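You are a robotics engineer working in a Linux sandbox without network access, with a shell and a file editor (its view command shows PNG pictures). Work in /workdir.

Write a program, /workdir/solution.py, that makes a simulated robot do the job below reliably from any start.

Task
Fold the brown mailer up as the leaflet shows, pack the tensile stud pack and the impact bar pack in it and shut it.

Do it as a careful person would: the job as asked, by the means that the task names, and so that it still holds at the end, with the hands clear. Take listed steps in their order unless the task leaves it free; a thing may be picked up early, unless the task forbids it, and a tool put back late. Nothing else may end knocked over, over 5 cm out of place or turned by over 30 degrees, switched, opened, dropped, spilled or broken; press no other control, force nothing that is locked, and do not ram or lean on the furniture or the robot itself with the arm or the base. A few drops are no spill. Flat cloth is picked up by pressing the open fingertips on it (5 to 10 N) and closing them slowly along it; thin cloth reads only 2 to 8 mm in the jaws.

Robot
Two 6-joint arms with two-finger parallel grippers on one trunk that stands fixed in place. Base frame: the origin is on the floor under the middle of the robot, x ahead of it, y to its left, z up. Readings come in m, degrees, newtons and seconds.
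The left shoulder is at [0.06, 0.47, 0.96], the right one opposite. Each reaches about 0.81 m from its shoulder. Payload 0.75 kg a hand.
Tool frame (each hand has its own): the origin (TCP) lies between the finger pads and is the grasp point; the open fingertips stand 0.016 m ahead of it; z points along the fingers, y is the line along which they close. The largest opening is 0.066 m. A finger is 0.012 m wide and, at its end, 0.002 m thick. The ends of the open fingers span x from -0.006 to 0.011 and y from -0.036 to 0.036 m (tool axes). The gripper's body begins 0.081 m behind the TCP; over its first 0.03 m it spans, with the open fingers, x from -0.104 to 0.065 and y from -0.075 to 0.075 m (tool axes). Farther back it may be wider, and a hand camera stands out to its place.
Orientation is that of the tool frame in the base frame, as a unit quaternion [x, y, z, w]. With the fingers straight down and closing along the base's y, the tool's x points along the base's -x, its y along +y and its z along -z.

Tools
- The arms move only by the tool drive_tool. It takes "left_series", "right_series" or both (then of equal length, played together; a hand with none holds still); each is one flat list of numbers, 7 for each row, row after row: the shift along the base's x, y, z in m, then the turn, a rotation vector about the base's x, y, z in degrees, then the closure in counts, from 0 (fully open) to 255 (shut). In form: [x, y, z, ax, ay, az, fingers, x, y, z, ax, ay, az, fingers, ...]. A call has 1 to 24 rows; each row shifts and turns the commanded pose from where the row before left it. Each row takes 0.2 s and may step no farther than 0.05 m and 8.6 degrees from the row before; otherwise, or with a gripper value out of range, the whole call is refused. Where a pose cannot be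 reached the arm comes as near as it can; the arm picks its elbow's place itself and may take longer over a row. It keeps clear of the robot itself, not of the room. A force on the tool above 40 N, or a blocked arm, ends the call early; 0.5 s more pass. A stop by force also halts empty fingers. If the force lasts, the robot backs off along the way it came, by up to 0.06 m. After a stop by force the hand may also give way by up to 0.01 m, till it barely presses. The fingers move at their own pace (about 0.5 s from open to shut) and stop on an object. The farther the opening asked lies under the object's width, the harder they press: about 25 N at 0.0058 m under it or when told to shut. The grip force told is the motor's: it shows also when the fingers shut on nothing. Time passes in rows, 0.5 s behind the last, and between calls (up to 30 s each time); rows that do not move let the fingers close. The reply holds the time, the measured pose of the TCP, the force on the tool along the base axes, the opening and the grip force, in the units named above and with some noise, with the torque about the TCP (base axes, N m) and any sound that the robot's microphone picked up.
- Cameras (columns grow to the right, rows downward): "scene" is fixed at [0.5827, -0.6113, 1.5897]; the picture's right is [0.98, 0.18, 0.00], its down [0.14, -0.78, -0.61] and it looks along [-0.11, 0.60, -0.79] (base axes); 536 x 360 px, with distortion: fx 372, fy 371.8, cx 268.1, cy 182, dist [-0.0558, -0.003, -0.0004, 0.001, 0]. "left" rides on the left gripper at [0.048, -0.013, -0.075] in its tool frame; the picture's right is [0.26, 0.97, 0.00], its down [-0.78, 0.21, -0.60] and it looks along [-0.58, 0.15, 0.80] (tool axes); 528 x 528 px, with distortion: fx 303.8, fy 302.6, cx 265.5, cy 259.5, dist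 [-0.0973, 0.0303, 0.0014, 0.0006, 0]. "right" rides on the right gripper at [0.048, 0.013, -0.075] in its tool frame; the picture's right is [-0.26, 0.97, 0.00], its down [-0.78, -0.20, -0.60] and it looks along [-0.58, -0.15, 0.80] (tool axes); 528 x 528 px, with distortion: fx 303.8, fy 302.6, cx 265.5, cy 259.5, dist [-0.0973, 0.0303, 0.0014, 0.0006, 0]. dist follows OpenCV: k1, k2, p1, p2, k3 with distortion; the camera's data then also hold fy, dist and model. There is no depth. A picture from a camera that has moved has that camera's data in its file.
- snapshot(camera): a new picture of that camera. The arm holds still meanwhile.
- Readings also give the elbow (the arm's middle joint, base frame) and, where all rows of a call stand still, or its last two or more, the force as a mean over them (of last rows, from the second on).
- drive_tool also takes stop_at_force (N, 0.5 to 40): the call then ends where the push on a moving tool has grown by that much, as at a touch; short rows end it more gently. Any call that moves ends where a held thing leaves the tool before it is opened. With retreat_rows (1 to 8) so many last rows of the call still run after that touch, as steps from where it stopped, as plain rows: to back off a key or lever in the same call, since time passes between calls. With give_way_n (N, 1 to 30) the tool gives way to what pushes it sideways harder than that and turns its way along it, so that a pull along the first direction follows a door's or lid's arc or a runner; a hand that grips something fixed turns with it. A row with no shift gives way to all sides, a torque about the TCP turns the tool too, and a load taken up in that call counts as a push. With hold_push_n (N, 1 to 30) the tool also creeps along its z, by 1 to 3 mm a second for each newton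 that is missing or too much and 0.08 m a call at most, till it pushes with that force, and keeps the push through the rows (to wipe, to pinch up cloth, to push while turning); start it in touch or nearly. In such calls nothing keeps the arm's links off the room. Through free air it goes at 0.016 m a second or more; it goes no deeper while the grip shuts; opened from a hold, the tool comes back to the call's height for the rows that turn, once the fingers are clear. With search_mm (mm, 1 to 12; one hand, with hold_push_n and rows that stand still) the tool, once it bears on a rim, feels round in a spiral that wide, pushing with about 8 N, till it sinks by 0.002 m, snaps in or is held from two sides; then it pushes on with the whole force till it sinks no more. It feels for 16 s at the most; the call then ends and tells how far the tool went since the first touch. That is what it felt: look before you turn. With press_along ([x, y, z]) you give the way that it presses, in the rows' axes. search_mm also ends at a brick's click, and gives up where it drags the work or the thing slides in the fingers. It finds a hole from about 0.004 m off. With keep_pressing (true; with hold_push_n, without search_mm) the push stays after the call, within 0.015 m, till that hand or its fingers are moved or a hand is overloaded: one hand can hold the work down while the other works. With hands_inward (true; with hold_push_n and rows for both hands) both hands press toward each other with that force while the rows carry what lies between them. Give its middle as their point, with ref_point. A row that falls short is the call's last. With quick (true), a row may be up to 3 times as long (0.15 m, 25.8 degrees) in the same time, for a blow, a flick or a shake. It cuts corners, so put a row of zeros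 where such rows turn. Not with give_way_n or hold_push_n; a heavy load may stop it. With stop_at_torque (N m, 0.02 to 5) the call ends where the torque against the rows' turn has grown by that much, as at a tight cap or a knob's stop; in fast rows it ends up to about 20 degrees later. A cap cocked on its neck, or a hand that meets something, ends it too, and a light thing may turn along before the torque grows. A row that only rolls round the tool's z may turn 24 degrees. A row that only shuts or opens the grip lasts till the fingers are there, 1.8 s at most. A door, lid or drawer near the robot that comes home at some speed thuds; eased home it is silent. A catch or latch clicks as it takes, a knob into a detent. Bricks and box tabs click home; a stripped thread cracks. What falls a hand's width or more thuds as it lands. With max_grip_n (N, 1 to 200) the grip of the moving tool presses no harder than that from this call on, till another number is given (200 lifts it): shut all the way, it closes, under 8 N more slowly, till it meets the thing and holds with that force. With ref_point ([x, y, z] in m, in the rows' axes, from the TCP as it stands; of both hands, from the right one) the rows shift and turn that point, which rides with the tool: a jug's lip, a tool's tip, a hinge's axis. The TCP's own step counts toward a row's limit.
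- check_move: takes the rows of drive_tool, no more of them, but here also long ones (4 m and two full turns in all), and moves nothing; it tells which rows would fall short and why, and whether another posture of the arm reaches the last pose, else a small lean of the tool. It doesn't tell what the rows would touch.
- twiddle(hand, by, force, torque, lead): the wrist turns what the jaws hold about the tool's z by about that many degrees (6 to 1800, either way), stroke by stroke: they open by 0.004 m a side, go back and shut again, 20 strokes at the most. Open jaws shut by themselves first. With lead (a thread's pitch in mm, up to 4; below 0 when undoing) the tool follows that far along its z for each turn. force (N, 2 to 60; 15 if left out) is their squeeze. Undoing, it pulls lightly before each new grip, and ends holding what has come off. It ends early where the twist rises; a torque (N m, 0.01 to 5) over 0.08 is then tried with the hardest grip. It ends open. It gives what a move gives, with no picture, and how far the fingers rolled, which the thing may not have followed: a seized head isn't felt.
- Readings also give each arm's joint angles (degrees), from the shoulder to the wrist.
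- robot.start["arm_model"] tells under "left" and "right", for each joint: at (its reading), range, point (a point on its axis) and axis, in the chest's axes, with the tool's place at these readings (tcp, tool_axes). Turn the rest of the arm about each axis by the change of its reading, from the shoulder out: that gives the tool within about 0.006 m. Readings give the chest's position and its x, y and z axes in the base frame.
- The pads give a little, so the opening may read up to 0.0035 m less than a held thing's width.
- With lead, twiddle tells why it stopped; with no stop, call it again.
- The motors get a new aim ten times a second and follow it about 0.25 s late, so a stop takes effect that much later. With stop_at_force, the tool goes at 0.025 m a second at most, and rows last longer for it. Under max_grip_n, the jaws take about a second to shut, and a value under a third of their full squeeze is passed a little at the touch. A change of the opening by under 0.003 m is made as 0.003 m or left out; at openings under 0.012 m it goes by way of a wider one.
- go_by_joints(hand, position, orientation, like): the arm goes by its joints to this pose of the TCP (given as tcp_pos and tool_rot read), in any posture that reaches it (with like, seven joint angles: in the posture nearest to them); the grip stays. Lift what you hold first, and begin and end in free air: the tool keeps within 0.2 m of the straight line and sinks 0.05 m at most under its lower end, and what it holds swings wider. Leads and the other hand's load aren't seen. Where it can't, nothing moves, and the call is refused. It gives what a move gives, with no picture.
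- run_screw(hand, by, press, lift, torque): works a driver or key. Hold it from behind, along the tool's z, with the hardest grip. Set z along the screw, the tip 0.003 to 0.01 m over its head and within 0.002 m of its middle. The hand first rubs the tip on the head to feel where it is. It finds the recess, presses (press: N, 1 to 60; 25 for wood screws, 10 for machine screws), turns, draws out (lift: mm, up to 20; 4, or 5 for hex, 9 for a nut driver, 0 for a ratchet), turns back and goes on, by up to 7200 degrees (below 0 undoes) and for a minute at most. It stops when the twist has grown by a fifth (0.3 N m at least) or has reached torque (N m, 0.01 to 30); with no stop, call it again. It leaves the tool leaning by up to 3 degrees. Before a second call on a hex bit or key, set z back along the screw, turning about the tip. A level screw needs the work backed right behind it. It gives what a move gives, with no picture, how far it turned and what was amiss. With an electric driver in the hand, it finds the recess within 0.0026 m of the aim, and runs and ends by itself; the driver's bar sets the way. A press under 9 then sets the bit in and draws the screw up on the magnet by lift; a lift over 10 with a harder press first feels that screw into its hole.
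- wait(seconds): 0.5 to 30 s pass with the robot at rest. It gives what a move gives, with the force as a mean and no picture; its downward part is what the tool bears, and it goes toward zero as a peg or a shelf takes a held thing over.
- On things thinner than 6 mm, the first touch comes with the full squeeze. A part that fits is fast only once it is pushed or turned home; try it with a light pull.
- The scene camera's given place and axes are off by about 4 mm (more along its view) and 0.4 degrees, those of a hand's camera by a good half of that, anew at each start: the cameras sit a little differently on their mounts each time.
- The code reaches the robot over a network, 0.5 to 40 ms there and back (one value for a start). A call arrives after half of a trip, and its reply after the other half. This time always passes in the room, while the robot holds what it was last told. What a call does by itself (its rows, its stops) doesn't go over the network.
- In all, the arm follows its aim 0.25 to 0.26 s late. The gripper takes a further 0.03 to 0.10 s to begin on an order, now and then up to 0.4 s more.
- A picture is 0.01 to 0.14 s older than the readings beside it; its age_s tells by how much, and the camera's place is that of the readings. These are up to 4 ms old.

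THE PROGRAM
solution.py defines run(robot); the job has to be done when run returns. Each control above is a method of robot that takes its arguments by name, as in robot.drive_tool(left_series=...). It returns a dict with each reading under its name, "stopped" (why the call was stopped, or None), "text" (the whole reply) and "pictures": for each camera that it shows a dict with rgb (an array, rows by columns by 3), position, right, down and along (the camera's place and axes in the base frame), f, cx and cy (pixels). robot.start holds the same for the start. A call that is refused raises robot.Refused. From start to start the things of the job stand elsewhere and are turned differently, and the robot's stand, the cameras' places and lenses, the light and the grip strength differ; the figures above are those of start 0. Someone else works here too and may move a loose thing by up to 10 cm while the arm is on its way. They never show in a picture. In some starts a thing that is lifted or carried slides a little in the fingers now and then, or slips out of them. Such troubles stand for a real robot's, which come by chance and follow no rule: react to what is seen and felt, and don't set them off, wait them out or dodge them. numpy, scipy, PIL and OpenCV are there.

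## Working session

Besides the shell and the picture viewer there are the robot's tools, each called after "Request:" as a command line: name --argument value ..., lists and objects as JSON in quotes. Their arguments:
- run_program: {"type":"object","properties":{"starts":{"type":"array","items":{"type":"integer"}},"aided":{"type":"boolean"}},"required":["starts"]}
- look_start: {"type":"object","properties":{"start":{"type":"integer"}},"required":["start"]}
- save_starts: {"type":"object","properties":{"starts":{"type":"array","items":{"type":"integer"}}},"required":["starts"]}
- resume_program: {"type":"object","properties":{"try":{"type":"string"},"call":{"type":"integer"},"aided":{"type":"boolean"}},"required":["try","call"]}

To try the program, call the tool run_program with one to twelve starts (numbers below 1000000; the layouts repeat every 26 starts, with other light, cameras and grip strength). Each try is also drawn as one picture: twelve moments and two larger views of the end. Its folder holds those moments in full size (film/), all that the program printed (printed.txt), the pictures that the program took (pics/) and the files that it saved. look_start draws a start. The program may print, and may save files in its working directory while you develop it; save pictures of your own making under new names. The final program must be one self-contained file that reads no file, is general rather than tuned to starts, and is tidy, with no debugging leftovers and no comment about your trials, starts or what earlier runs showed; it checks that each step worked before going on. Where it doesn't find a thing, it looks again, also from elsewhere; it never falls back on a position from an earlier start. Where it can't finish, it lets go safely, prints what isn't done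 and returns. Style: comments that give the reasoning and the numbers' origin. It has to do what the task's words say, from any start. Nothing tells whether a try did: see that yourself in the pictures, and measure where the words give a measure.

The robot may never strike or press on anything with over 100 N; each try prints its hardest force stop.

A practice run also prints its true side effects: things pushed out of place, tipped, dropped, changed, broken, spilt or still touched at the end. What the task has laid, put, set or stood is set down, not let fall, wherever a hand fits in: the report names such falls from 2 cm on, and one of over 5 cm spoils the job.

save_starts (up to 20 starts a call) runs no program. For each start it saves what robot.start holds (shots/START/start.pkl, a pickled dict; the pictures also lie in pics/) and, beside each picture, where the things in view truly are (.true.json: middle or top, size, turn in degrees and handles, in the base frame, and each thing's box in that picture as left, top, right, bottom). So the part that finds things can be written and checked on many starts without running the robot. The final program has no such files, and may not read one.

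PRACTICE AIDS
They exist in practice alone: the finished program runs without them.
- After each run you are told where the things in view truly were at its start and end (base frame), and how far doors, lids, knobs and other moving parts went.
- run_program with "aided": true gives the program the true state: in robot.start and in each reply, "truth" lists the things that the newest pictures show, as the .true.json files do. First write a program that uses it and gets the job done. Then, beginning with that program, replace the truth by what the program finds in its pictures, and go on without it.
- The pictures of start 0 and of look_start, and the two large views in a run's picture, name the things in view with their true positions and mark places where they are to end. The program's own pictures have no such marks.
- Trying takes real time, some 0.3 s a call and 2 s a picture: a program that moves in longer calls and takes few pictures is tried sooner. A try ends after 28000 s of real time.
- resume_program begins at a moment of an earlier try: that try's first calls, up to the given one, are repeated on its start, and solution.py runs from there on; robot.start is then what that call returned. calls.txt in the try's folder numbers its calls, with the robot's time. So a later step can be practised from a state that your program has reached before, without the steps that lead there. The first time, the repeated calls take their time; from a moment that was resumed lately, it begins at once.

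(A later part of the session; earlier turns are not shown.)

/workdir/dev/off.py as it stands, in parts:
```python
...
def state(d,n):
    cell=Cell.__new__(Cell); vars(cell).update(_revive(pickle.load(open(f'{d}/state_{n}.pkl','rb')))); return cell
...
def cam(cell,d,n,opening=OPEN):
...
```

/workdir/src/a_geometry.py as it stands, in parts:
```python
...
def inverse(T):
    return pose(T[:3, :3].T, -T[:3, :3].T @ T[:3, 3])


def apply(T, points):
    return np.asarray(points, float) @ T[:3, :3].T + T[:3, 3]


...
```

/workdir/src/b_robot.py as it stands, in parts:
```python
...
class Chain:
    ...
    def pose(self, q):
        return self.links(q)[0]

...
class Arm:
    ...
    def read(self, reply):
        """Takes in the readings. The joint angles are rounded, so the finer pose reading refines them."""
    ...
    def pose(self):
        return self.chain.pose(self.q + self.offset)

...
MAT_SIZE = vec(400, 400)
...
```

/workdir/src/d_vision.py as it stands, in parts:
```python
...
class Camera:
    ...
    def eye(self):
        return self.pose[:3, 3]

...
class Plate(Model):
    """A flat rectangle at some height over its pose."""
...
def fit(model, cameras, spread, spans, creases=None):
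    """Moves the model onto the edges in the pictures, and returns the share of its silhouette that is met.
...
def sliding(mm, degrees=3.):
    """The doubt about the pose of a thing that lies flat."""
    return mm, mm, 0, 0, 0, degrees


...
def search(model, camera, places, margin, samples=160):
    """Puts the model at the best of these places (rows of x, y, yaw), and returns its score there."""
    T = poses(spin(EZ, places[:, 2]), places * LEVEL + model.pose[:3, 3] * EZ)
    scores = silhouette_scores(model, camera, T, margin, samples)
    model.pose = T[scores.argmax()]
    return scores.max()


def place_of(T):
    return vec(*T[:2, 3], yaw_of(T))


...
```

View /tmp/m.png

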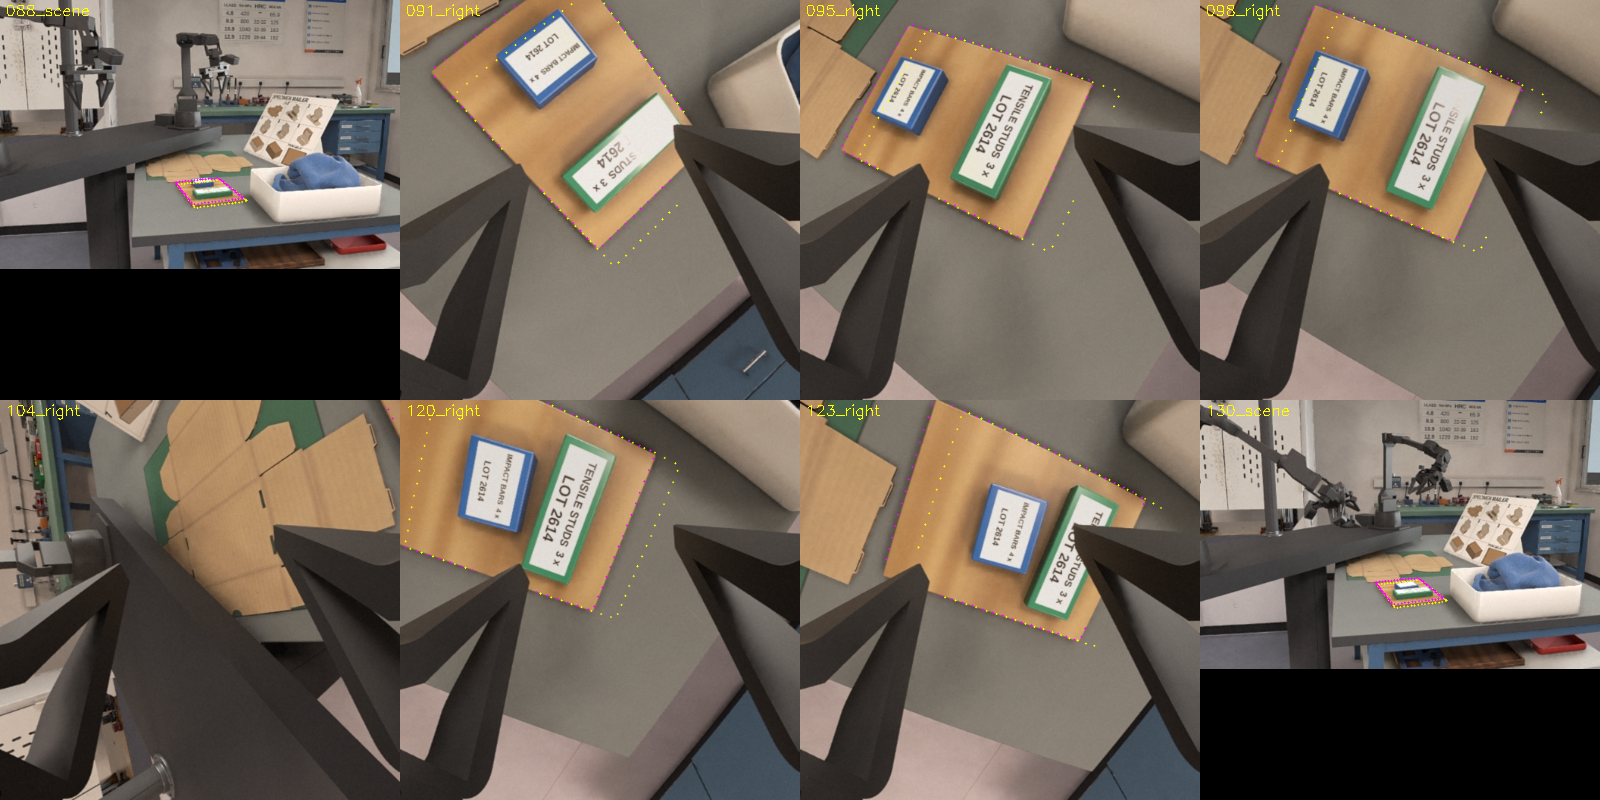

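```bash
cd /workdir && cat > /tmp/t.py <<'E'
exec(open('/workdir/dev/off.py').read())
import re
for d in sorted(glob.glob('/workdir/runs/112_*')):
    n0=min(int(re.findall(r'state_(\d+)',f)[0]) for f in glob.glob(d+'/state_*'))
    cell=state(d,n0)
    names=[os.path.basename(f)[:-4] for f in sorted(glob.glob(d+'/pics/*.png'),key=lambda f:int(os.path.basename(f).split('_')[0]))]
    names=[n for n in names if not n.startswith('000')]
    k=[i for i,n in enumerate(names) if 'scene' in n]
    cams=[cam(cell,d,n) for n in names[k[0]+1:k[1]]]
    mat=Plate(cell.mat,MAT_SIZE,(-.5,1,-.5),.12)
    s=fit(mat,cams,sliding(20),(24,16,10,6,4,3,2))
    sc=cam(cell,d,names[k[1]])
    print(d[-3:],'eye',sc.eye.round(),'mat',place_of(cell.mat).round(1),'->',place_of(mat.pose).round(1),'in mat frame',apply(inverse(cell.mat),mat.pose[:3,3]).round(1)[:2],round(s,2),mat.edges_seen,np.sqrt(np.diag(mat.covariance))[[0,1,5]].round(2))
E
python /tmp/t.py; grep -h "  see" runs/112_*/log.txt | awk '{print}' | head -0; for d in runs/112_*; do echo $d; grep "  see" $d/log.txt | sed 's/.*board //; s/(.TRUE.*//' | head -4 | tr '\n' ' '; echo; done
```

```text
166 eye [ 150.  -30. 1742.] mat [393.  109.5 -44.6] -> [397.4 112.1 -43.5] in mat frame [1.4 4.9] 0.44 603 [0.46 0.49 0.17]
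167 eye [ 698. -668. 1778.] mat [399.1 244.9 -45.2] -> [403.5 253.7 -46. ] in mat frame [-3.1  9.3] 0.33 646 [0.55 0.62 0.32]
168 eye [  787. -1126.  1157.] mat [362.4 143.  -45.4] -> [360.4 137.3 -45.5] in mat frame [ 2.7 -5.4] 0.55 470 [0.43 0.37 0.18]
169 eye [ 700. -847. 1622.] mat [325.6 180.6 -44.9] -> [326.  178.8 -44.5] in mat frame [ 1.5 -1. ] 0.33 526 [0.52 0.52 0.26]
170 eye [ 545. -707. 1794.] mat [387.5 181.2 -45. ] -> [387.3 182.4 -45.5] in mat frame [-1.   0.7] 0.31 653 [0.91 0.9  0.18]
171 eye [ 570. -859. 1817.] mat [383.7 111.5 -45.1] -> [389.7 118.  -45.2] in mat frame [-0.4  8.9] 0.35 622 [0.42 0.36 0.14]
172 eye [1283. -629. 1150.] mat [324.  251.9 -44.6] -> [327.2 244.  -44.6] in mat frame [ 7.8 -3.4] 0.41 530 [0.73 0.63 0.32]
173 eye [ 514. -878. 1634.] mat [395.4 246.2 -45.1] -> [397.6 244.4 -44.9] in mat frame [2.9 0.3] 0.39 648 [0.46 0.53 0.24]
174 eye [1076. -856. 1096.] mat [286.3 221.6 -44.6] -> [281.6 221.9 -44.9] in mat frame [-3.6 -3.1] 0.49 416 [0.36 0.36 0.12]
175 eye [  410. -1017.  1540.] mat [392.7 112.3 -44.3] -> [391.7 113.8 -44.9] in mat frame [-1.8  0.4] 0.35 561 [0.4  0.49 0.18]
176 eye [1038. -683. 1576.] mat [391.5 184.5 -44.5] -> [388.2 184.9 -44.6] in mat frame [-2.6 -2. ] 0.45 626 [0.43 0.45 0.15]
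177 eye [ 954. -789. 1529.] mat [392.5 177.7 -45. ] -> [399.8 179.8 -45. ] in mat frame [3.7 6.6] 0.4 634 [0.32 0.33 0.15]
runs/112_start166
[ 641. -175.   65.]  [ 641. -175.   65.]  [ 640. -175.   66.]  [ 639. -176.   65.]  
runs/112_start167
[ 604. -102.  111.]  [ 605. -101.  111.]  [ 606. -101.  111.]  [ 605. -102.  111.]  
runs/112_start168
[ 594. -159.   72.]  [ 594. -160.   72.]  [ 593. -159.   72.]  [ 593. -158.   72.]  
runs/112_start169
[ 528. -166.   27.]  [ 528. -166.   27.]  [ 558. -152.   28.]  [ 558. -152.   28.]  
runs/112_start170
[ 633. -125.   30.]  [ 633. -124.   30.]  [ 633. -124.   30.]  [ 632. -124.   30.]  
runs/112_start171
[ 585. -212.   70.]  [ 585. -212.   70.]  [ 585. -212.   71.]  [ 584. -212.   70.]  
runs/112_start172
[518. -54. 135.]  [518. -54. 135.]  [548. -69. 143.]  [548. -69. 143.]  
runs/112_start173
[608. -89.  53.]  [608. -89.  53.]  [608. -89.  53.]  [608. -88.  52.]  
runs/112_start174
[537. -48.  53.]  [543. -51.  53.]  [525. -37.  53.]  [525. -37.  53.]  
runs/112_start175
[ 619. -212.   14.]  [ 619. -212.   14.]  [ 619. -212.   14.]  [ 618. -206.   13.]  
runs/112_start176
[ 561. -139.  138.]  [ 561. -140.  138.]  [ 561. -138.  138.]  [ 561. -139.  138.]  
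runs/112_start177
[ 641. -129.   38.]  [ 641. -129.   38.]  [ 640. -129.   38.]  [ 641. -129.   37.]  
```

```bash
cd /workdir && grep -n "MARK\|=====\|FAILED\|  look\|TRUE \[\|!!" runs/112_start166/log.txt | cut -c1-200 | sed -n 1,75p
```

```text
11:  !! 24 None left hand out of reach, approached as far as the arm can: row 17 (row 17: the arm would meet the robot's body; short by 0.002 m and 4.0 degrees)
42:  look 83 box [342.   18.2  -7.6] 
43:      TRUE [340.  20.] -8.0 tilt 0 
44:MARK make room call 83 t 171
46:MARK bring the tensile stud pack within reach call 83 t 171
47:===== bring the tensile stud pack within reach call 83 t 171
56:MARK bring the impact bar pack within reach call 93 t 186
57:===== bring the impact bar pack within reach call 93 t 186
91:MARK loosen the front wall call 128 t 235
92:===== loosen the front wall call 128 t 235
112:  look 149 box [342.4  18.5  -7.5] front=14
113:      TRUE [340.  20.] -8.0 tilt 0 front wall=15
119:  look 156 box [342.3  17.5  -7.4] front=16
120:      TRUE [340.  19.] -8.0 tilt 0 front wall=15
122:MARK raise the back wall call 156 t 282
123:===== raise the back wall call 156 t 282
151:  look 185 box [342.9  18.1  -7.3] front=16
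152:      TRUE [340.  20.] -8.0 tilt 0 front wall=15
172:  look 205 box [342.9  17.9  -7.2] front=16
173:      TRUE [340.  20.] -8.0 tilt 0 front wall=15
195:  look 227 box [343.2  18.2  -7.3] front=16
196:      TRUE [340.  20.] -8.0 tilt 0 front wall=15
217:  look 248 box [343.   18.   -7.2] front=16
218:      TRUE [340.  20.] -7.0 tilt 0 front wall=15
219:FAILED 248 the lid stays flat ['action:3542', 'raise_back:1987', 'repeat_until:54', 'need:37']
228:  look 258 box [344.2  20.5  -7. ] front=16
229:      TRUE [341.  22.] -7.0 tilt 0 front wall=15
230:===== raise the back wall call 258 t 462
260:  look 289 box [344.1  20.5  -7. ] front=16
261:      TRUE [341.  22.] -7.0 tilt 0 front wall=15
282:  look 310 box [343.7  20.4  -7. ] front=16
283:      TRUE [341.  22.] -7.0 tilt 0 front wall=15
303:  look 330 box [343.8  19.9  -7. ] front=16
304:      TRUE [341.  22.] -7.0 tilt 0 front wall=15
325:  look 351 box [343.4  19.8  -7. ] front=16
326:      TRUE [341.  21.] -7.0 tilt 0 front wall=15
327:FAILED 351 the lid stays flat ['action:3542', 'raise_back:1987', 'repeat_until:54', 'need:37']
336:  look 361 box [343.6  19.8  -7. ] front=16
337:      TRUE [341.  22.] -7.0 tilt 0 front wall=15
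338:===== raise the back wall call 361 t 646
369:  look 393 box [343.6  19.   -6.8] front=16 back=6
370:      TRUE [340.  21.] -7.0 tilt 0 front wall=15 back wall=6
390:  look 414 box [343.1  18.5  -6.9] front=17 back=3
391:      TRUE [340.  21.] -7.0 tilt 0 front wall=15 back wall=4
409:  look 432 box [343.2  18.7  -6.8] front=15 back=28
410:      TRUE [341.  21.] -7.0 tilt 0 front wall=15 back wall=28
433:  look 457 box [344.4  16.7  -7.5] front=16 back=83 lid=-15 lbe=-12 rbe=-12
434:      TRUE [342.  19.] -8.0 tilt 0 front wall=15 back wall=83 lid=-15 left back ear=-12 right back ear=-12
436:MARK raise the front wall call 457 t 811
452:  look 475 box [366.   65.4 -45.1] front=16 back=82 lid=-15 lbe=-12 rbe=-13
453:      TRUE [364.  68.] -45.0 tilt 0 front wall=15 back wall=82 lid=-16 left back ear=-12 right back ear=-12
454:===== raise the front wall call 475 t 850
483:  look 507 box [367.3  65.5 -44.9] front=85 back=82 lid=-16 lfe=-8 lbe=-12 rfe=-8 rbe=-12
484:      TRUE [365.  67.] -45.0 tilt 0 front wall=85 right front ear=-8 back wall=82 lid=-16 left back ear=-12 left front ear=-8 right back ear=-12
486:MARK fold the right ears in call 507 t 945
502:  look 525 box [364.2  53.7 -86.1] front=83 back=79 lid=-16 lfe=-8 lbe=-12 rfe=-7 rbe=-12
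503:      TRUE [362.  56.] -86.0 tilt 0 front wall=83 right front ear=-8 back wall=80 lid=-16 left back ear=-12 left front ear=-8 right back ear=-12
504:===== fold the right ears in call 525 t 984
525:  look 548 box [364.6  53.1 -86.2] front=83 back=68 lid=-15 lfe=-8 lbe=-12 rfe=-7 rbe=87
526:      TRUE [363.  54.] -86.0 tilt 0 front wall=83 right front ear=-8 back wall=69 lid=-16 left back ear=-12 left front ear=-8 right back ear=88
540:  look 564 box [365.1  52.4 -86. ] front=76 back=69 lid=-15 lfe=-8 lbe=-12 rfe=90 rbe=88
541:      TRUE [363.  54.] -86.0 tilt 0 front wall=76 right front ear=90 back wall=69 lid=-16 left back ear=-12 left front ear=-8 right back ear=88
543:MARK fold the left ears in call 564 t 1088
544:===== fold the left ears in call 564 t 1088
567:  look 589 box [365.   52.2 -86.1] front=76 back=67 lid=-14 lfe=-8 lbe=88 rfe=90 rbe=89
568:      TRUE [363.  54.] -86.0 tilt 0 front wall=76 right front ear=90 back wall=68 lid=-16 left back ear=91 left front ear=-8 right back ear=88
571:  !! 592 None left hand out of reach, approached as far as the arm can: row 6 (row 6: the arm would meet the robot's body; short by 0.009 m and 5.0 degrees)
573:FAILED 592 a row fell short: the arm would meet the robot's body ['action:3542', 'fold_ears:2142', 'arrive:1057', 'follow:1012', 'move:1005', 'move:666', 'drive:595', 'after_shortfall:642']
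575:  !! 594 None left hand out of reach, approached as far as the arm can: row 3 (row 3: the arm would meet the robot's body; short by 0.003 m and 0.0 degrees)
580:  !! 598 None left hand out of reach, approached as far as the arm can: row 3 (row 3: the arm would meet the robot's body; short by 0.014 m and 0.0 degrees)
588:  look 607 box [364.8  52.1 -86.1] front=76 back=67 lid=-15 lfe=-8 lbe=91 rfe=90 rbe=88
589:      TRUE [363.  54.] -86.0 tilt 0 front wall=76 right front ear=90 back wall=68 lid=-16 left back ear=91 left front ear=-8 right back ear=88
590:===== fold the left ears in call 607 t 1182
615:  look 635 box [379.6  42.4 -95.6] front=68 back=67 lid=-15 lfe=104 lbe=91 rfe=90 rbe=89
616:      TRUE [378.  44.] -96.0 tilt 0 front wall=68 right front ear=90 back wall=69 lid=-17 left back ear=91 left front ear=104 right back ear=88
```

```bash
cd /workdir && sed -n '123,173p;338,371p' runs/112_start166/log.txt | cut -c1-200 | sed 's/<pry_wing[^ ]*//; s/l \[[^]]*\] e\[[^]]*\] F\[[^]]*\] w[0-9]* r/& /' | awk '{print}' | cut -c1-175; for d in runs/112_* runs/111_*; do echo $d $(awk '/^===== raise the back/{f=1} /^DONE raise the back/{f=0} f&&/^  look/{print $4,$5,$6,$7,$8,$9}' $d/log.txt | sed 's/front=[0-9]*//' | head -4 | tr '\n' '|') ; done
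```

```text
===== raise the back wall call 156 t 282
157 travel:1038<arrive:1055<hold_along:1728 r [ -8.6 -66.9  69. ] e[ 0.6 -0.2 -0.4] F[-0.3 -0.3  0.1] w0
158 arrive:1057<hold_along:1728<hold_down:1740 r [-15.4 -55.4  32.7] e[-0.   0.6  1.3] F[ 0.2  0.6 -2.7] w0
159 settle:1049<arrive:1058<hold_along:1728 r [-14.2 -55.1  31.4] e[ 1.1  0.9 -0.1] F[ 0.4  1.1 -0.3] w0
160 settle:1049<arrive:1058<hold_along:1728 r [-14.5 -55.6  31.8] e[0.9 0.5 0.4] F[0.3 0.9 0.1] w0
    share fitted 0.94 523 [342.5  17.8  -7.4]
163 touch_down:1720<hold_along:1730<hold_down:1740 r [-20.2 -47.6   9.5] e[-0.2  0.4  0.6] F[-0.2 -0.4 -1.7] w0
164 touch_down:1722<hold_along:1730<hold_down:1740 r [-20.  -47.    3.3] e[-0.   1.   0.4] F[-0.2 -0.4 -1.7] w0
165 touch_down:1723<hold_along:1730<hold_down:1740 r [-19.8 -47.    2.7] e[ 0.2  1.  -0.2] F[  0.4  -0.  -16.1] w0
166 travel:1038<arrive:1055<pry:1806 l [-114.7  233.9   69.4] e[0.3 0.6 0.8] F[ 0.8 -0.9 -1.5] w66
167 arrive:1057<pry:1806 l [-115.1  232.7    7.4] e[-0.  -0.6 -0.2] F[ 0.7 -0.3 -1. ] w66 r  [-19.8 -47.    2.7] e[ 0.2  1.  -0.2] F[  0.6   0.4 -16.1] w0
168 pry:1807 l [-115.7  234.6   -0.7] e[-0.7  1.3  1.7] F[-0.3 -0.5 -5.5] w66 r  [-19.7 -47.    2.6] e[ 0.3  1.  -0.3] F[  0.6   0.4 -15.9] w0
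169 pry:1812 l [-114.6  231.2   -0.6] e[-3.1  7.8  0.2] F[  2.  -10.9 -16.5] w66 r  [-19.7 -47.    2.6] e[ 0.3  1.  -0.3] F[ -0.9   4.6 -17.2] w0
170 pry:1818 l [-112.4  225.9    1.9] e[ 2.2 -5.3  1.7] F[-0.1 -1.3  1.1] w66 r  [-19.8 -47.    2.6] e[ 0.2  1.  -0.3] F[ -0.9   4.8 -18.2] w0
171 pry:1827 l [-112.4  216.2   52.7] e[-0.  -0.1 -1. ] F[-0.2 -4.4 -1.3] w66 r  [-19.8 -46.9   2.6] e[ 0.2  1.1 -0.3] F[ -0.9   5.1 -18.8] w0
172 pry:1831 l [-117.3  233.5   34. ] e[-0.9 -0.  -0.8] F[-1.1  1.9  5.6] w66 r  [-19.8 -46.9   2.7] e[ 0.2  1.1 -0.2] F[  0.4  -0.  -16.2] w0
173 leave:1065<pry:1832 l [-117.6  234.7   93.9] e[-1.2  1.2 -0.9] F[-1.1  0.7  3.3] w66 r  [-19.8 -46.9   2.7] e[ 0.2  1.1 -0.2] F[  0.4  -0.  -16.2] w0
174 travel:1038<arrive:1055<pry:1806 l [-115.6  233.5   68.1] e[-0.6  0.2 -0.5] F[-0.8  0.8  1.4] w66
175 arrive:1057<pry:1806 l [-115.3  234.     7.5] e[-0.3  0.7 -0.1] F[-1.3  1.1  2. ] w66 r  [-19.8 -46.9   2.7] e[ 0.2  1.1 -0.2] F[  0.4  -0.  -16. ] w0
176 pry:1807 l [-115.7  233.5   -0.7] e[-0.7  0.2  1.7] F[ 1.6 -1.4 -6.5] w66 r  [-19.7 -46.9   2.5] e[ 0.3  1.1 -0.4] F[  0.2  -0.5 -15.4] w0
177 pry:1812 l [-115.3  233.4   -0.7] e[-3.8 10.1  0. ] F[  3.2 -11.7 -16.3] w66 r  [-19.7 -46.9   2.6] e[ 0.3  1.1 -0.3] F[ -0.8   1.9 -13.9] w0
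178 pry:1818 l [-111.3  228.8    2.2] e[ 4.  -4.6  2.1] F[-2.3  0.1 -2.2] w66 r  [-19.9 -46.9   2.7] e[ 0.1  1.1 -0.2] F[ -0.6   2.3 -15. ] w0
179 pry:1827 l [-110.4  188.   100.1] e[ 0.9 -5.4  0.8] F[ 0.1 -0.3  2.4] w66 r  [-19.8 -46.8   2.7] e[ 0.2  1.2 -0.2] F[ -0.3   3.  -16. ] w0
180 pry:1831 l [-114.4  225.4   66.9] e[ 1.  -0.7  0. ] F[-0.   0.1  0.5] w66 r  [-19.8 -46.8   2.7] e[ 0.2  1.2 -0.2] F[  0.6   0.4 -16. ] w0
181 leave:1065<pry:1832 l [-114.9  226.4  125.8] e[ 0.5  0.3 -1.1] F[-1.2  0.8  2.7] w66 r  [-19.8 -46.8   2.7] e[ 0.2  1.2 -0.2] F[  0.6   0.3 -15.9] w0
182 travel:1038<go_to_lookout:1461<look:1504 l [-31.2 227.3 207.2] e[ 0.8 -0.8  1.5] F[ 1.  -0.1 -1.4] w66
    share track 0.89 288 [343.3  17.5  -7.4]
    share track 0.93 545 [342.9  18.1  -7.3]
  look 185 box [342.9  18.1  -7.3] front=16
      TRUE [340.  20.] -8.0 tilt 0 front wall=15
186 travel:1038<arrive:1055<pry:1806 l [-115.2  233.3   67.8] e[-0.2 -0.  -0.8] F[-0.4  0.3 -0.1] w66
187 arrive:1057<pry:1806 l [-115.6  233.4    8.5] e[-0.6  0.1  0.9] F[ 0.4 -0.   0.6] w66 r  [-20.4 -47.4   2.8] e[ 0.2  1.3 -0.1] F[  0.6   0.3 -16. ] w0
188 pry:1807 l [-115.7  234.3   -0.7] e[-0.6  1.1  1.7] F[  1.5  -2.3 -10. ] w66 r  [-20.3 -47.3   2.7] e[ 0.3  1.3 -0.2] F[  0.5   0.3 -16. ] w0
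189 pry:1812 l [-111.9  225.6   -0.7] e[-0.4  2.2 -0. ] F[  3.2  -8.8 -12.5] w66 r  [-20.4 -47.6   2.7] e[ 0.2  1.1 -0.2] F[ -0.2   6.1 -17.4] w0
190 pry:1818 l [-112.1  225.4   -0.5] e[-0.2 -0.1 -0.6] F[ 0.4 -4.3  0.8] w66 r  [-20.4 -47.5   2.7] e[ 0.2  1.1 -0.2] F[ -0.    6.6 -18. ] w0
191 pry:1827 l [-111.8  215.7   53.6] e[ 0.3 -0.1  0.1] F[ 0.4 -5.7 -6.9] w66 r  [-20.3 -47.6   2.6] e[ 0.2  1.  -0.3] F[ -0.3   6.2 -17.8] w0
192 pry:1831 l [-116.1  232.3   34.1] e[ 0.  -0.7 -0.5] F[ 0.6 -0.2  0. ] w66 r  [-20.3 -47.4   2.7] e[ 0.3  1.2 -0.2] F[  0.8   0.9 -16. ] w0
193 leave:1065<pry:1832 l [-116.3  233.7   93.9] e[-0.1  0.7 -0.7] F[-1.8  1.   1.4] w66 r  [-20.3 -47.4   2.7] e[ 0.3  1.2 -0.2] F[  0.8   0.9 -16. ] w0
194 travel:1038<arrive:1055<pry:1806 l [-114.3  233.4   68.6] e[ 0.8  0.2 -0. ] F[ 0.3 -0.8 -1.8] w66
195 arrive:1057<pry:1806 l [-115.2  232.5    8. ] e[-0.2 -0.7  0.4] F[ 0.9  0.  -0.1] w66 r  [-20.3 -47.4   2.7] e[ 0.3  1.2 -0.2] F[  0.8   0.9 -16. ] w0
196 pry:1807 l [-115.6  233.4   -0.7] e[-0.6  0.1  1.7] F[ 0.6 -0.6 -6.1] w66 r  [-20.2 -47.4   2.6] e[ 0.4  1.2 -0.3] F[  0.8   0.8 -15.9] w0
197 pry:1812 l [-115.2  233.3   -0.7] e[-3.7  9.9 -0. ] F[  3.1 -11.9 -15.9] w66 r  [-20.2 -47.6   2.6] e[ 0.4  1.1 -0.3] F[ -0.3   4.  -16. ] w0
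198 pry:1818 l [-112.1  227.8    2. ] e[ 3.1 -5.5  1.9] F[-1.3 -0.2 -0.6] w66 r  [-20.3 -47.4   2.7] e[ 0.3  1.2 -0.2] F[ -0.3   4.  -16.8] w0
199 pry:1827 l [-112.3  185.7  101.2] e[-0.3 -6.8  2. ] F[ 0.6 -0.2  0. ] w66 r  [-20.3 -47.3   2.7] e[ 0.3  1.4 -0.2] F[ -0.    4.3 -17.1] w0
200 pry:1831 l [-115.7  224.3   65.8] e[ 0.4 -0.9 -1. ] F[-0.9  1.3  3. ] w66 r  [-20.4 -47.3   2.7] e[ 0.2  1.3 -0.2] F[  1.4   2.7 -19.3] w0
201 leave:1065<pry:1832 l [-115.9  224.4  125.7] e[ 0.1 -0.7 -1.1] F[-0.6  1.   3.1] w66 r  [-20.3 -47.3   2.7] e[ 0.2  1.3 -0.2] F[  1.4   2.7 -19.3] w0
202 travel:1038<go_to_lookout:1461<look:1504 l [-32.6 227.3 206.5] e[-0.8 -0.8  0.8] F[ 1.4 -0.6 -2. ] w66
    share track 0.87 291 [343.1  17.4  -7.3]
    share track 0.93 553 [342.9  17.9  -7.2]
  look 205 box [342.9  17.9  -7.2] front=16
      TRUE [340.  20.] -8.0 tilt 0 front wall=15
===== raise the back wall call 361 t 646
362 travel:1038<arrive:1055<hold_along:1728 r [ -8.3 -64.8  71.1] e[0.9 2.  1.6] F[-0.4 -0.5 -2.5] w0
363 arrive:1057<hold_along:1728<hold_down:1740 r [-16.3 -55.7  32.6] e[-1.   0.3  1.2] F[-0.1 -0.9  0.2] w0
364 settle:1049<arrive:1058<hold_along:1728 r [-16.1 -55.7  31.7] e[-0.7  0.4  0.2] F[-0.1 -0.8  0.1] w0
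    share fitted 0.93 549 [343.8  19.9  -7. ]
367 touch_down:1720<hold_along:1730<hold_down:1740 r [-19.9 -47.5   9.9] e[0.1 0.5 1. ] F[ 0.4  0.9 -0.8] w0
368 touch_down:1722<hold_along:1730<hold_down:1740 r [-20.6 -47.9   3.4] e[-0.6  0.1  0.4] F[ 0.1 -0.1 -0.5] w0
369 touch_down:1723<hold_along:1730<hold_down:1740 r [-20.4 -48.    2.3] e[-0.4 -0.  -0.6] F[ -0.7  -2.6 -14.9] w0
370 travel:1038<arrive:1055<pry:1806 l [-116.3  232.2   70.8] e[-1.2 -1.1  2.2] F[ -6.4  -6.  -85.5] w66
371 travel:1038<arrive:1055<pry:1806 l [-109.9  230.    70.6] e[ 5.1 -3.3  2. ] F[-1.8  1.4 -2.5] w66
372 arrive:1057<pry:1806 l [-118.5  232.8    5.1] e[-3.5 -0.5 -2.5] F[-0.5  2.1  3.7] w66 r  [-20.5 -48.2   2.2] e[-0.5 -0.2 -0.7] F[ -1.1  -3.7 -12.8] w0
373 settle:1049<arrive:1058<pry:1806 l [-114.8  233.1    7.2] e[ 0.2 -0.2 -0.4] F[ 1.2 -0.7 -0.5] w66
374 pry:1807 l [-116.4  233.8   -0.6] e[-1.4  0.5  1.8] F[  1.   -1.3 -10.5] w66 r  [-20.4 -48.2   2.2] e[-0.4 -0.2 -0.7] F[ -1.2  -3.8 -12.6] w0
375 pry:1812 l [-116.   233.8   -0.6] e[-4.5 10.4 -0. ] F[  2.3 -12.5 -16.9] w66 r  [-20.4 -48.5   2.3] e[-0.4 -0.5 -0.6] F[ -2.3   1.4 -14.8] w0
376 pry:1818 l [-110.8  227.5    2.1] e[ 5.2 -6.4  1.9] F[-2.2 -0.8 -3.4] w66 r  [-20.6 -48.3   2.3] e[-0.6 -0.3 -0.6] F[ -2.2   1.4 -15.2] w0
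377 pry:1827 l [-109.6  209.7   55.9] e[ 1.2 -8.2  2.2] F[0.  0.2 3.7] w66 r  [-20.6 -48.3   2.4] e[-0.6 -0.3 -0.5] F[ -2.2   1.6 -15.3] w0
378 pry:1831 l [-115.5  235.2   34. ] e[-0.7  0.2 -0.7] F[-0.7  1.4  5. ] w66 r  [-20.6 -48.3   2.3] e[-0.6 -0.3 -0.6] F[ -0.6  -2.5 -14.2] w0
379 leave:1065<pry:1832 l [-115.7  235.9   95.1] e[-0.9  0.9  0.4] F[-0.2 -0.1 -0.9] w66 r  [-20.7 -48.3   2.3] e[-0.7 -0.3 -0.6] F[ -0.6  -2.6 -13.5] w0
380 travel:1038<arrive:1055<pry:1806 l [-115.2  233.6   67.8] e[-0.1  0.3 -0.8] F[-0.3  0.3  0.8] w66
381 arrive:1057<pry:1806 l [-115.3  232.4    6.6] e[-0.3 -0.9 -1. ] F[-0.6  1.7  4. ] w66 r  [-20.7 -48.3   2.3] e[-0.7 -0.3 -0.6] F[ -0.6  -2.6 -13.5] w0
382 settle:1049<arrive:1058<pry:1806 l [-117.3  233.2    6.5] e[-2.2 -0.1 -1.1] F[0.7 0.5 3.7] w66
383 settle:1049<arrive:1058<pry:1806 l [-115.1  232.6    7.1] e[-0.1 -0.7 -0.5] F[-0.7  1.   0.6] w66
384 pry:1807 l [-114.7  233.4   -0.6] e[0.3 0.1 1.8] F[  0.9  -2.2 -12.7] w66 r  [-20.6 -48.4   2.2] e[-0.6 -0.4 -0.7] F[ -0.6  -2.5 -13. ] w0
385 pry:1812 l [-112.   225.3   -0.6] e[-0.5  1.9 -0. ] F[ 1.8 -5.8 -8.7] w66 r  [-20.7 -48.9   2.7] e[-0.7 -0.9 -0.2] F[ -1.1   1.8 -17.4] w0
386 pry:1818 l [-112.   225.4    0.5] e[0.  0.1 0.3] F[ 1.3 -4.1 -1.7] w66 r  [-20.6 -48.9   2.6] e[-0.6 -0.9 -0.3] F[ -1.1   1.9 -18.3] w0
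387 pry:1827 l [-112.1  191.3  100.5] e[-0.1  1.3  1.2] F[ 1.1 -4.4 -4.2] w66 r  [-20.6 -49.1   2.8] e[-0.6 -1.1 -0.1] F[ -0.8   2.6 -19.6] w0
388 pry:1831 l [-116.   223.3   67.9] e[0.  0.6 1. ] F[ 0.8 -0.4  1.4] w66 r  [-20.6 -49.    2.6] e[-0.6 -1.  -0.3] F[  0.1  -0.2 -17.7] w0
389 leave:1065<pry:1832 l [-116.7  225.9  127.1] e[-0.7  3.2  0.2] F[-0.2 -0.3  3.8] w66 r  [-20.7 -49.1   2.6] e[-0.7 -1.1 -0.3] F[  0.3   0.2 -17.6] w0
390 travel:1038<go_to_lookout:1461<look:1504 l [-33.5 227.9 205.5] e[-2.8 -0.4 -0.2] F[ 3.1 -2.1 -2.4] w66
    share track 0.88 292 [344.   18.6  -6.8]
    share track 0.94 561 [343.6  19.   -6.8]
  look 393 box [343.6  19.   -6.8] front=16 back=6
      TRUE [340.  21.] -7.0 tilt 0 front wall=15 back wall=6
394 travel:1038<arrive:1055<heave:1907 l [-111.1  223.8   71.9] e[ 1.3 -1.6 -0.3] F[-2.7  1.  -2.2] w66
runs/112_start166 [342.9 18.1 -7.3] |[342.9 17.9 -7.2] |[343.2 18.2 -7.3] |[343. 18. -7.2] |
runs/112_start167 [347.4 67.2 -66. ] back=4|[347.1 68. -66. ] back=23|[348. 68.5 -66.1] back=83 lid=-14|
runs/112_start168 [276.9 61. -38.3] back=5 |[277.2 60.9 -38.2] back=31 |[265.7 51.5 -32.3] back=81 lid=-17|
runs/112_start169 [266.9 78.9 -50.8] back=4 |[266.9 79. -50.7] back=27 |[267.2 78.1 -50.4] back=81 lid=-16|
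runs/112_start170 [330.3 66.4 -49.9] back=5 |[330.4 66.2 -49.8] back=28 |[318.9 61.5 -43.7] back=83 lid=-14|
runs/112_start171 [330.7 49.7 -26.3] back=5 |[330.4 49.2 -26.4] back=25 |[331. 47. -27.] back=82 lid=-15|
runs/112_start172 [271.5 146.9 -34.1] back=6 |[272. 147.1 -34. ] back=3|[271.2 147.4 -33.8] back=31 lid=5|[266.1 139.8 -31. ] back=82|
runs/112_start173 [313.5 135.6 -67. ] back=6|[313.7 135.3 -66.9] back=28 |[313.2 135.4 -66.6] back=83 lid=-17|
runs/112_start174 [254.9 173.5 -55.3] |[255.3 174.1 -55. ] |[255.3 174.2 -55.1] |[255.5 174.9 -54.5] |
runs/112_start175 [296.9 63.5 -42.2] |[296.7 63.3 -42.1] back=5 |[296.7 62.6 -42. ] back=33|[296.3 62.2 -41.6] back=81 lid=-16|
runs/112_start176 [329.1 116.1 -14.7] |[329.2 116.2 -14.8] back=4 lid=3|[329.1 115.9 -14.7] back=28 lid=7|[330.7 114.9 -15.3] back=80 lid=-12|
runs/112_start177 [346.9 37.4 -61.3] back=5 |[347.4 37.5 -61.3] back=25 |[328.2 35.7 -51.9] back=83 lid=-13|
runs/111_start162 [317.6 78.8 -62.3] back=6 |[317.6 79.4 -62.3] back=29 |[298.3 75.3 -54.2] back=80 lid=-13|
runs/111_start163 [286.9 126. -31.3] |[287.1 125.8 -31.5] back=5 |[286.9 125.7 -31.3] back=33 |[277.3 109.5 -25.7] back=80 lid=-17|
runs/111_start164 [307.5 67.9 -27.6] back=5 |[307.9 67.5 -27.6] back=30 |[308.8 65.8 -28.3] back=82 lid=-18|
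runs/111_start165 [374.2 28.8 -33.4] back=5 |[373.9 28. -33.4] back=29 |[373.4 28. -33.4] back=82 lid=-14|
```

```bash
cd /workdir && python - <<'E'
import glob,re,numpy as np
for d in sorted(glob.glob('runs/11[12]_*')):
    L=open(d+'/log.txt').read().split('\n'); out=[]; step=''
    for i,l in enumerate(L):
        if l.startswith('====='): step=l.split()[1]+l.split()[3][:1]; out.append('|'+step)
        m=re.match(r'\d+ pry:(\d+)<(\w+)',l)
        if m and re.search(r'pry:(1812|17\d\d|18\d\d)',l):
            pass
    # the push-in is the second drive whose caller is pry itself
    out=[];k=0
    for l in L:
        if l.startswith('====='): out.append('\n     '+' '.join(l.split()[1:4])+':')
        if re.match(r'\d+ arrive:\d+<pry',l): k=0
        m=re.match(r'\d+ pry:(\d+)<',l)
        if m:
            k+=1
            hs=re.findall(r'([lr]) \[([^]]*)\] e\[([^]]*)\] F\[([^]]*)\] w(\d+)',l); h=[x for x in hs if int(x[4])>50][0]
            p,e,F=(np.array(x.split(),float) for x in h[1:4])
            if k==1: z0=p[2]
            if k==(2 if z0>-4.6 else 5): out.append(f'{np.hypot(*e[:2]):.0f}/{F[2]:.0f}'+('*' if z0<-4.6 else ''))
    print(d,re.sub(r'\n +[a-z ]+:(?=\s*\n|\s*$)','',' '.join(out)).replace('\n    ',' |'))
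E
sed -n 300,420p src/f_folding.py
```

```text
runs/111_start162     | loosen the front: 1/0*  | loosen the front: 2/2* 2/2* 2/0*  | loosen the front: 3/-1 3/-1  | raise the back: 2/-1 2/-1     | roll the right: 6/1  | roll the left: 2/-6         
runs/111_start163    | loosen the front: 2/-3  | raise the back: 2/-8 1/-7 1/-8 2/-6     | roll the right: 2/-2*  | roll the left: 1/-4     
runs/111_start164    | loosen the front: 2/-5  | raise the back: 3/-12 5/-8     | roll the right: 3/-4  | roll the left: 2/-1     
runs/111_start165    | loosen the front: 2/-4*  | raise the back: 2/-5 2/-5     | roll the right: 5/-1  | roll the left: 1/-0        
runs/112_start166    | loosen the front: 2/-5  | raise the back: 8/-16 11/-16 2/-12 11/-16 8/-19 11/-18 2/-10 11/-19  | raise the back: 12/-19 10/-17 11/-18 10/-20 2/-12 10/-21 6/-19 10/-20  | raise the back: 11/-17 2/-9      | roll the right: 2/-2  | roll the left: 2/-2     
runs/112_start167    | loosen the front: 2/1*  | raise the back: 2/-1 3/-1     | roll the right: 1/2*  | roll the left: 2/-6      
runs/112_start168    | loosen the front: 2/-4  | raise the back: 3/-8 3/-9     | roll the right: 3/-2  | roll the left: 1/-3     
runs/112_start169     | loosen the front: 0/2*  | raise the back: 2/-3 2/-4     | roll the right: 3/-3  | roll the left: 2/-2     
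runs/112_start170    | loosen the front: 2/-5*  | raise the back: 2/-3 1/-3     | roll the right: 3/2*  | roll the left: 2/-4     
runs/112_start171    | loosen the front: 2/-4  | raise the back: 2/-5 2/-5     | roll the right: 2/-3  | roll the left: 2/-4     
runs/112_start172     | loosen the front: 2/-2  | raise the back: 3/-1 2/-2     | roll the right: 1/-8*  | roll the left: 5/-7     
runs/112_start173    | loosen the front: 3/-0*  | raise the back: 3/-4 3/-2     | roll the right: 2/-0  | roll the left: 2/-5     
runs/112_start174     | loosen the front: 3/-2 2/-2 3/-2  | loosen the front: 3/-2 3/-4 3/-4    
runs/112_start175    | loosen the front: 2/-5  | raise the back: 1/-2 9/-6 2/-3 2/-3     | roll the right: 1/-4  | roll the left: 1/-4     
runs/112_start176    | loosen the front: 3/-4  | raise the back: 2/-7 10/-20 1/-10 2/-9     | roll the right: 1/0*  | roll the left: 2/-6       
runs/112_start177    | loosen the front: 3/-2*  | raise the back: 2/-3 2/-2     | roll the right: 1/-1*  | roll the left: 1/-2     
# ----------------------------------------------------------------------------------------------------------------------

FRONT_HEIGHT = FRONT_END - BASE_Y
FRONT_PRY_XS = (75, 40, -40, -75)


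def front_edge(x, top=51):
    return Edge((x, -FRONT_END), -EY, (0, -BASE_Y), top, 3.4, 10, ('front',), insist=top < 45)


def front_way(x, start):
    """The outer finger hooks under the front wall and draws it up and over; the jaws close to stay off the base."""
    hinge, out = vec(x, -BASE_Y, 0), -EY

    def at(point, lean, opening, angle, force=ZERO):
        waypoint = jaws(point, out, lean, opening, angles={'front': angle}, ignore=('front',), force=force)
        # The hand tilts to the right by about 32 degrees, away from the holding hand.
        waypoint.cost = ((np.degrees(np.arcsin(-waypoint.R[:, 0, 2])) - 32) / 30) ** 2
        return waypoint

    edge = arc(hinge, FRONT_HEIGHT, start, out, SKIN)
    below = vec(x, edge[1] - 6, max(edge[2] - 9, 2))
    way = [at(below + EZ * 70, 14, 62, start), at(below, 14, 62, start)]
    # The wall's angle, the hand's lean and opening, how far the finger reaches under, and how much it draws down.
    for angle, lean, opening, under, draw in ((0, 15, 62, 9, 0), (35, 17, 60, 9, 0), (50, 20, 56, 9, 0),
                                              (65, 20, 50, 10, .2), (80, 20, 44, 11, .5), (95, 20, 36, 12.5, .6),
                                              (110, 20, 28, 14, .6), (122, 18, 20, 15, .6), (133, 15, 14, 15.5, .5)):
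        angle = max(angle, start + 5)
        edge = arc(hinge - EX * max(angle - 80, 0) / 7, FRONT_HEIGHT, angle, out, SKIN)
        force = (arc(ZERO, np.interp(angle, (30, 110), (3.6, 5.2)), max(angle, 40) + 90, out)
                 - arc(ZERO, 5 * draw, angle, out) - EX * 2 * draw)
        way.append(at(edge - arc(ZERO, under, max(90 - lean, angle), out), lean, opening, angle, force))
    return way + [at(arc(hinge - EX * 8, 44, angle, out, SKIN), 14, 14, angle, folding_force(angle, force, out, .5))
                  for angle, force in OVERFOLD]


FrontPlan = namedtuple('FrontPlan', 'cost x route holding')


def plan_at_front(cell, ways, planner, offsets, ys, extra=()):
    """The best of these ways (by their x) for the right hand, with a holder as nearly in line as there is room for.
    `ys` gives a cost for each y of the holder."""
    best = FrontPlan(np.inf, None, None, None)
    for x, waypoints in ways.items():
        route = planner(cell, 'right', waypoints, avoid=())
        if route.cost < best.cost:
            spots = [(x - offset, y, (offset / 35) ** 2 + ys[y])
                     for offset in offsets for y in ys if abs(x - offset) < 90]
            holding = plan_rigid(cell, 'left', hold_way(spots), Hand(cell, 'right').room_for(route), extra)
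            best = min(best, FrontPlan(route.cost + holding.cost, x, route, holding), key=lambda plan: plan.cost)
    return best


def plan_front_pry(cell):
    ways = {x: front_edge(x).way() for x in FRONT_PRY_XS}
    for x, way in ways.items():
        # Where the edge overhangs the mat the finger gets under it, which is surer than friction.
        if apply(inverse(cell.mat) @ cell.box, (x, -FRONT_END, 0))[1] >= -216:
            way[0].cost = way[0].cost * 8 + 25
    # A holder near the back crease has little leverage against the whole base tipping up.
    return plan_at_front(cell, ways, plan_rigid, (0, 20, 40), {10: 0, 25: .3, 40: 1.5})


def plan_front_sweep(cell):
    swept = [card_points(cell.box, cell.angles_with({'front': angle}), ('front', LEFT.front_ear))
             for angle in range(60, 151, 18)]
    ways = {x: front_way(x, cell.angles['front']) for x in (78, 55, 32)}
    return plan_at_front(cell, ways, plan_turning, (25, 42, 60, 80), {12: 0, 28: 0}, swept)


def loosen_front(cell):
    hand, plan = Hand(cell, 'right'), plan_front_pry(cell)
    need(plan.cost < BLOCKED, 'there is no room at the front wall')
    top = 51 if plate_gap(place_of(cell.box)[None], LEFT.front_ear)[0] > 5 else 36  # its ear may be under the plate
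    hold_along(hand.other, plan.holding, 20)

    def pry_front():
        pry(hand, plan.route, front_edge(plan.x, top))
        cell.angles['front'] = top * .4
        look(cell, dict(front=(0, 30, 1)), [hand.name])

    repeat_until(lambda: cell.angles['front'] > 7, pry_front, 3, 'the front wall stays flat')
    hand.other.leave()
    look(cell)


def raise_front(cell):
    hand, plan = Hand(cell, 'right'), plan_front_sweep(cell)
    need(plan.cost < 1.5 * BLOCKED, 'there is no room at the front wall')
    hold_along(hand.other, plan.holding, 22)
    route = plan.route
    hand.arrive(route[:2])
    for stations, speed in ((route[2:7], 50), (route[7:-2], 35), (route[-2:-1], 25)):
        hand.follow(stations, speed)
    overfold(hand, route[-4:], 'front', vec(plan.x - 8, -BASE_Y, 0), -EY, 44, 145, 8)
    cell.angles['front'] = 85
    hand.follow(route[-3:-9:-1], loaded=False)
    hand.leave((0, -10, 70))
    hand.other.leave()
    look(cell, {'front': (10, 104), LEFT.front_ear: (-24, 4), RIGHT.front_ear: (-24, 4)})


# ----------------------------------------------------------------------------------------------------------------------
# Leaflet, step 3: the ears
# ----------------------------------------------------------------------------------------------------------------------

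def ear_way(cell, side, name):
    """Shut fingers push an ear round to 152 degrees, 43 mm from its crease."""
    start, wall_sign = cell.angles[name], 1 if name == side.back_ear else -1

    def at(angle, gap=0., **options):
        angles, height = {name: angle}, np.interp(angle, (40, 100), (20, 26))
        point, normal = outer_face(cell.angles_with(angles), name, side.sign * (EAR_X + 43),
                                   wall_sign * (BASE_Y + height), gap)
        facing = ANY_TURN[:, :, 2] @ normal  # the fingers should point at the card, so that their tip touches it
        cost = (outside(facing, -.1) / .08) ** 2 if gap else (outside(facing, .2) / .25) ** 2 * (angle < 75)
        return Waypoint(point, normal=normal, angles=angles, force=normal * 1.4 * (not gap), cost=cost, **options)

    pushes = [at(angle, touch=(name,)) for angle in (*np.linspace(start + 12, 146, 8), 152)]
    for push in pushes[1:3]:  # a finger's flank on the ear's upper edge would jam it and turn the whole mailer
        flank = hand_gaps(push.T, 0, card_points(IDENTITY, cell.angles_with(push.angles), (name,)))[0]
```

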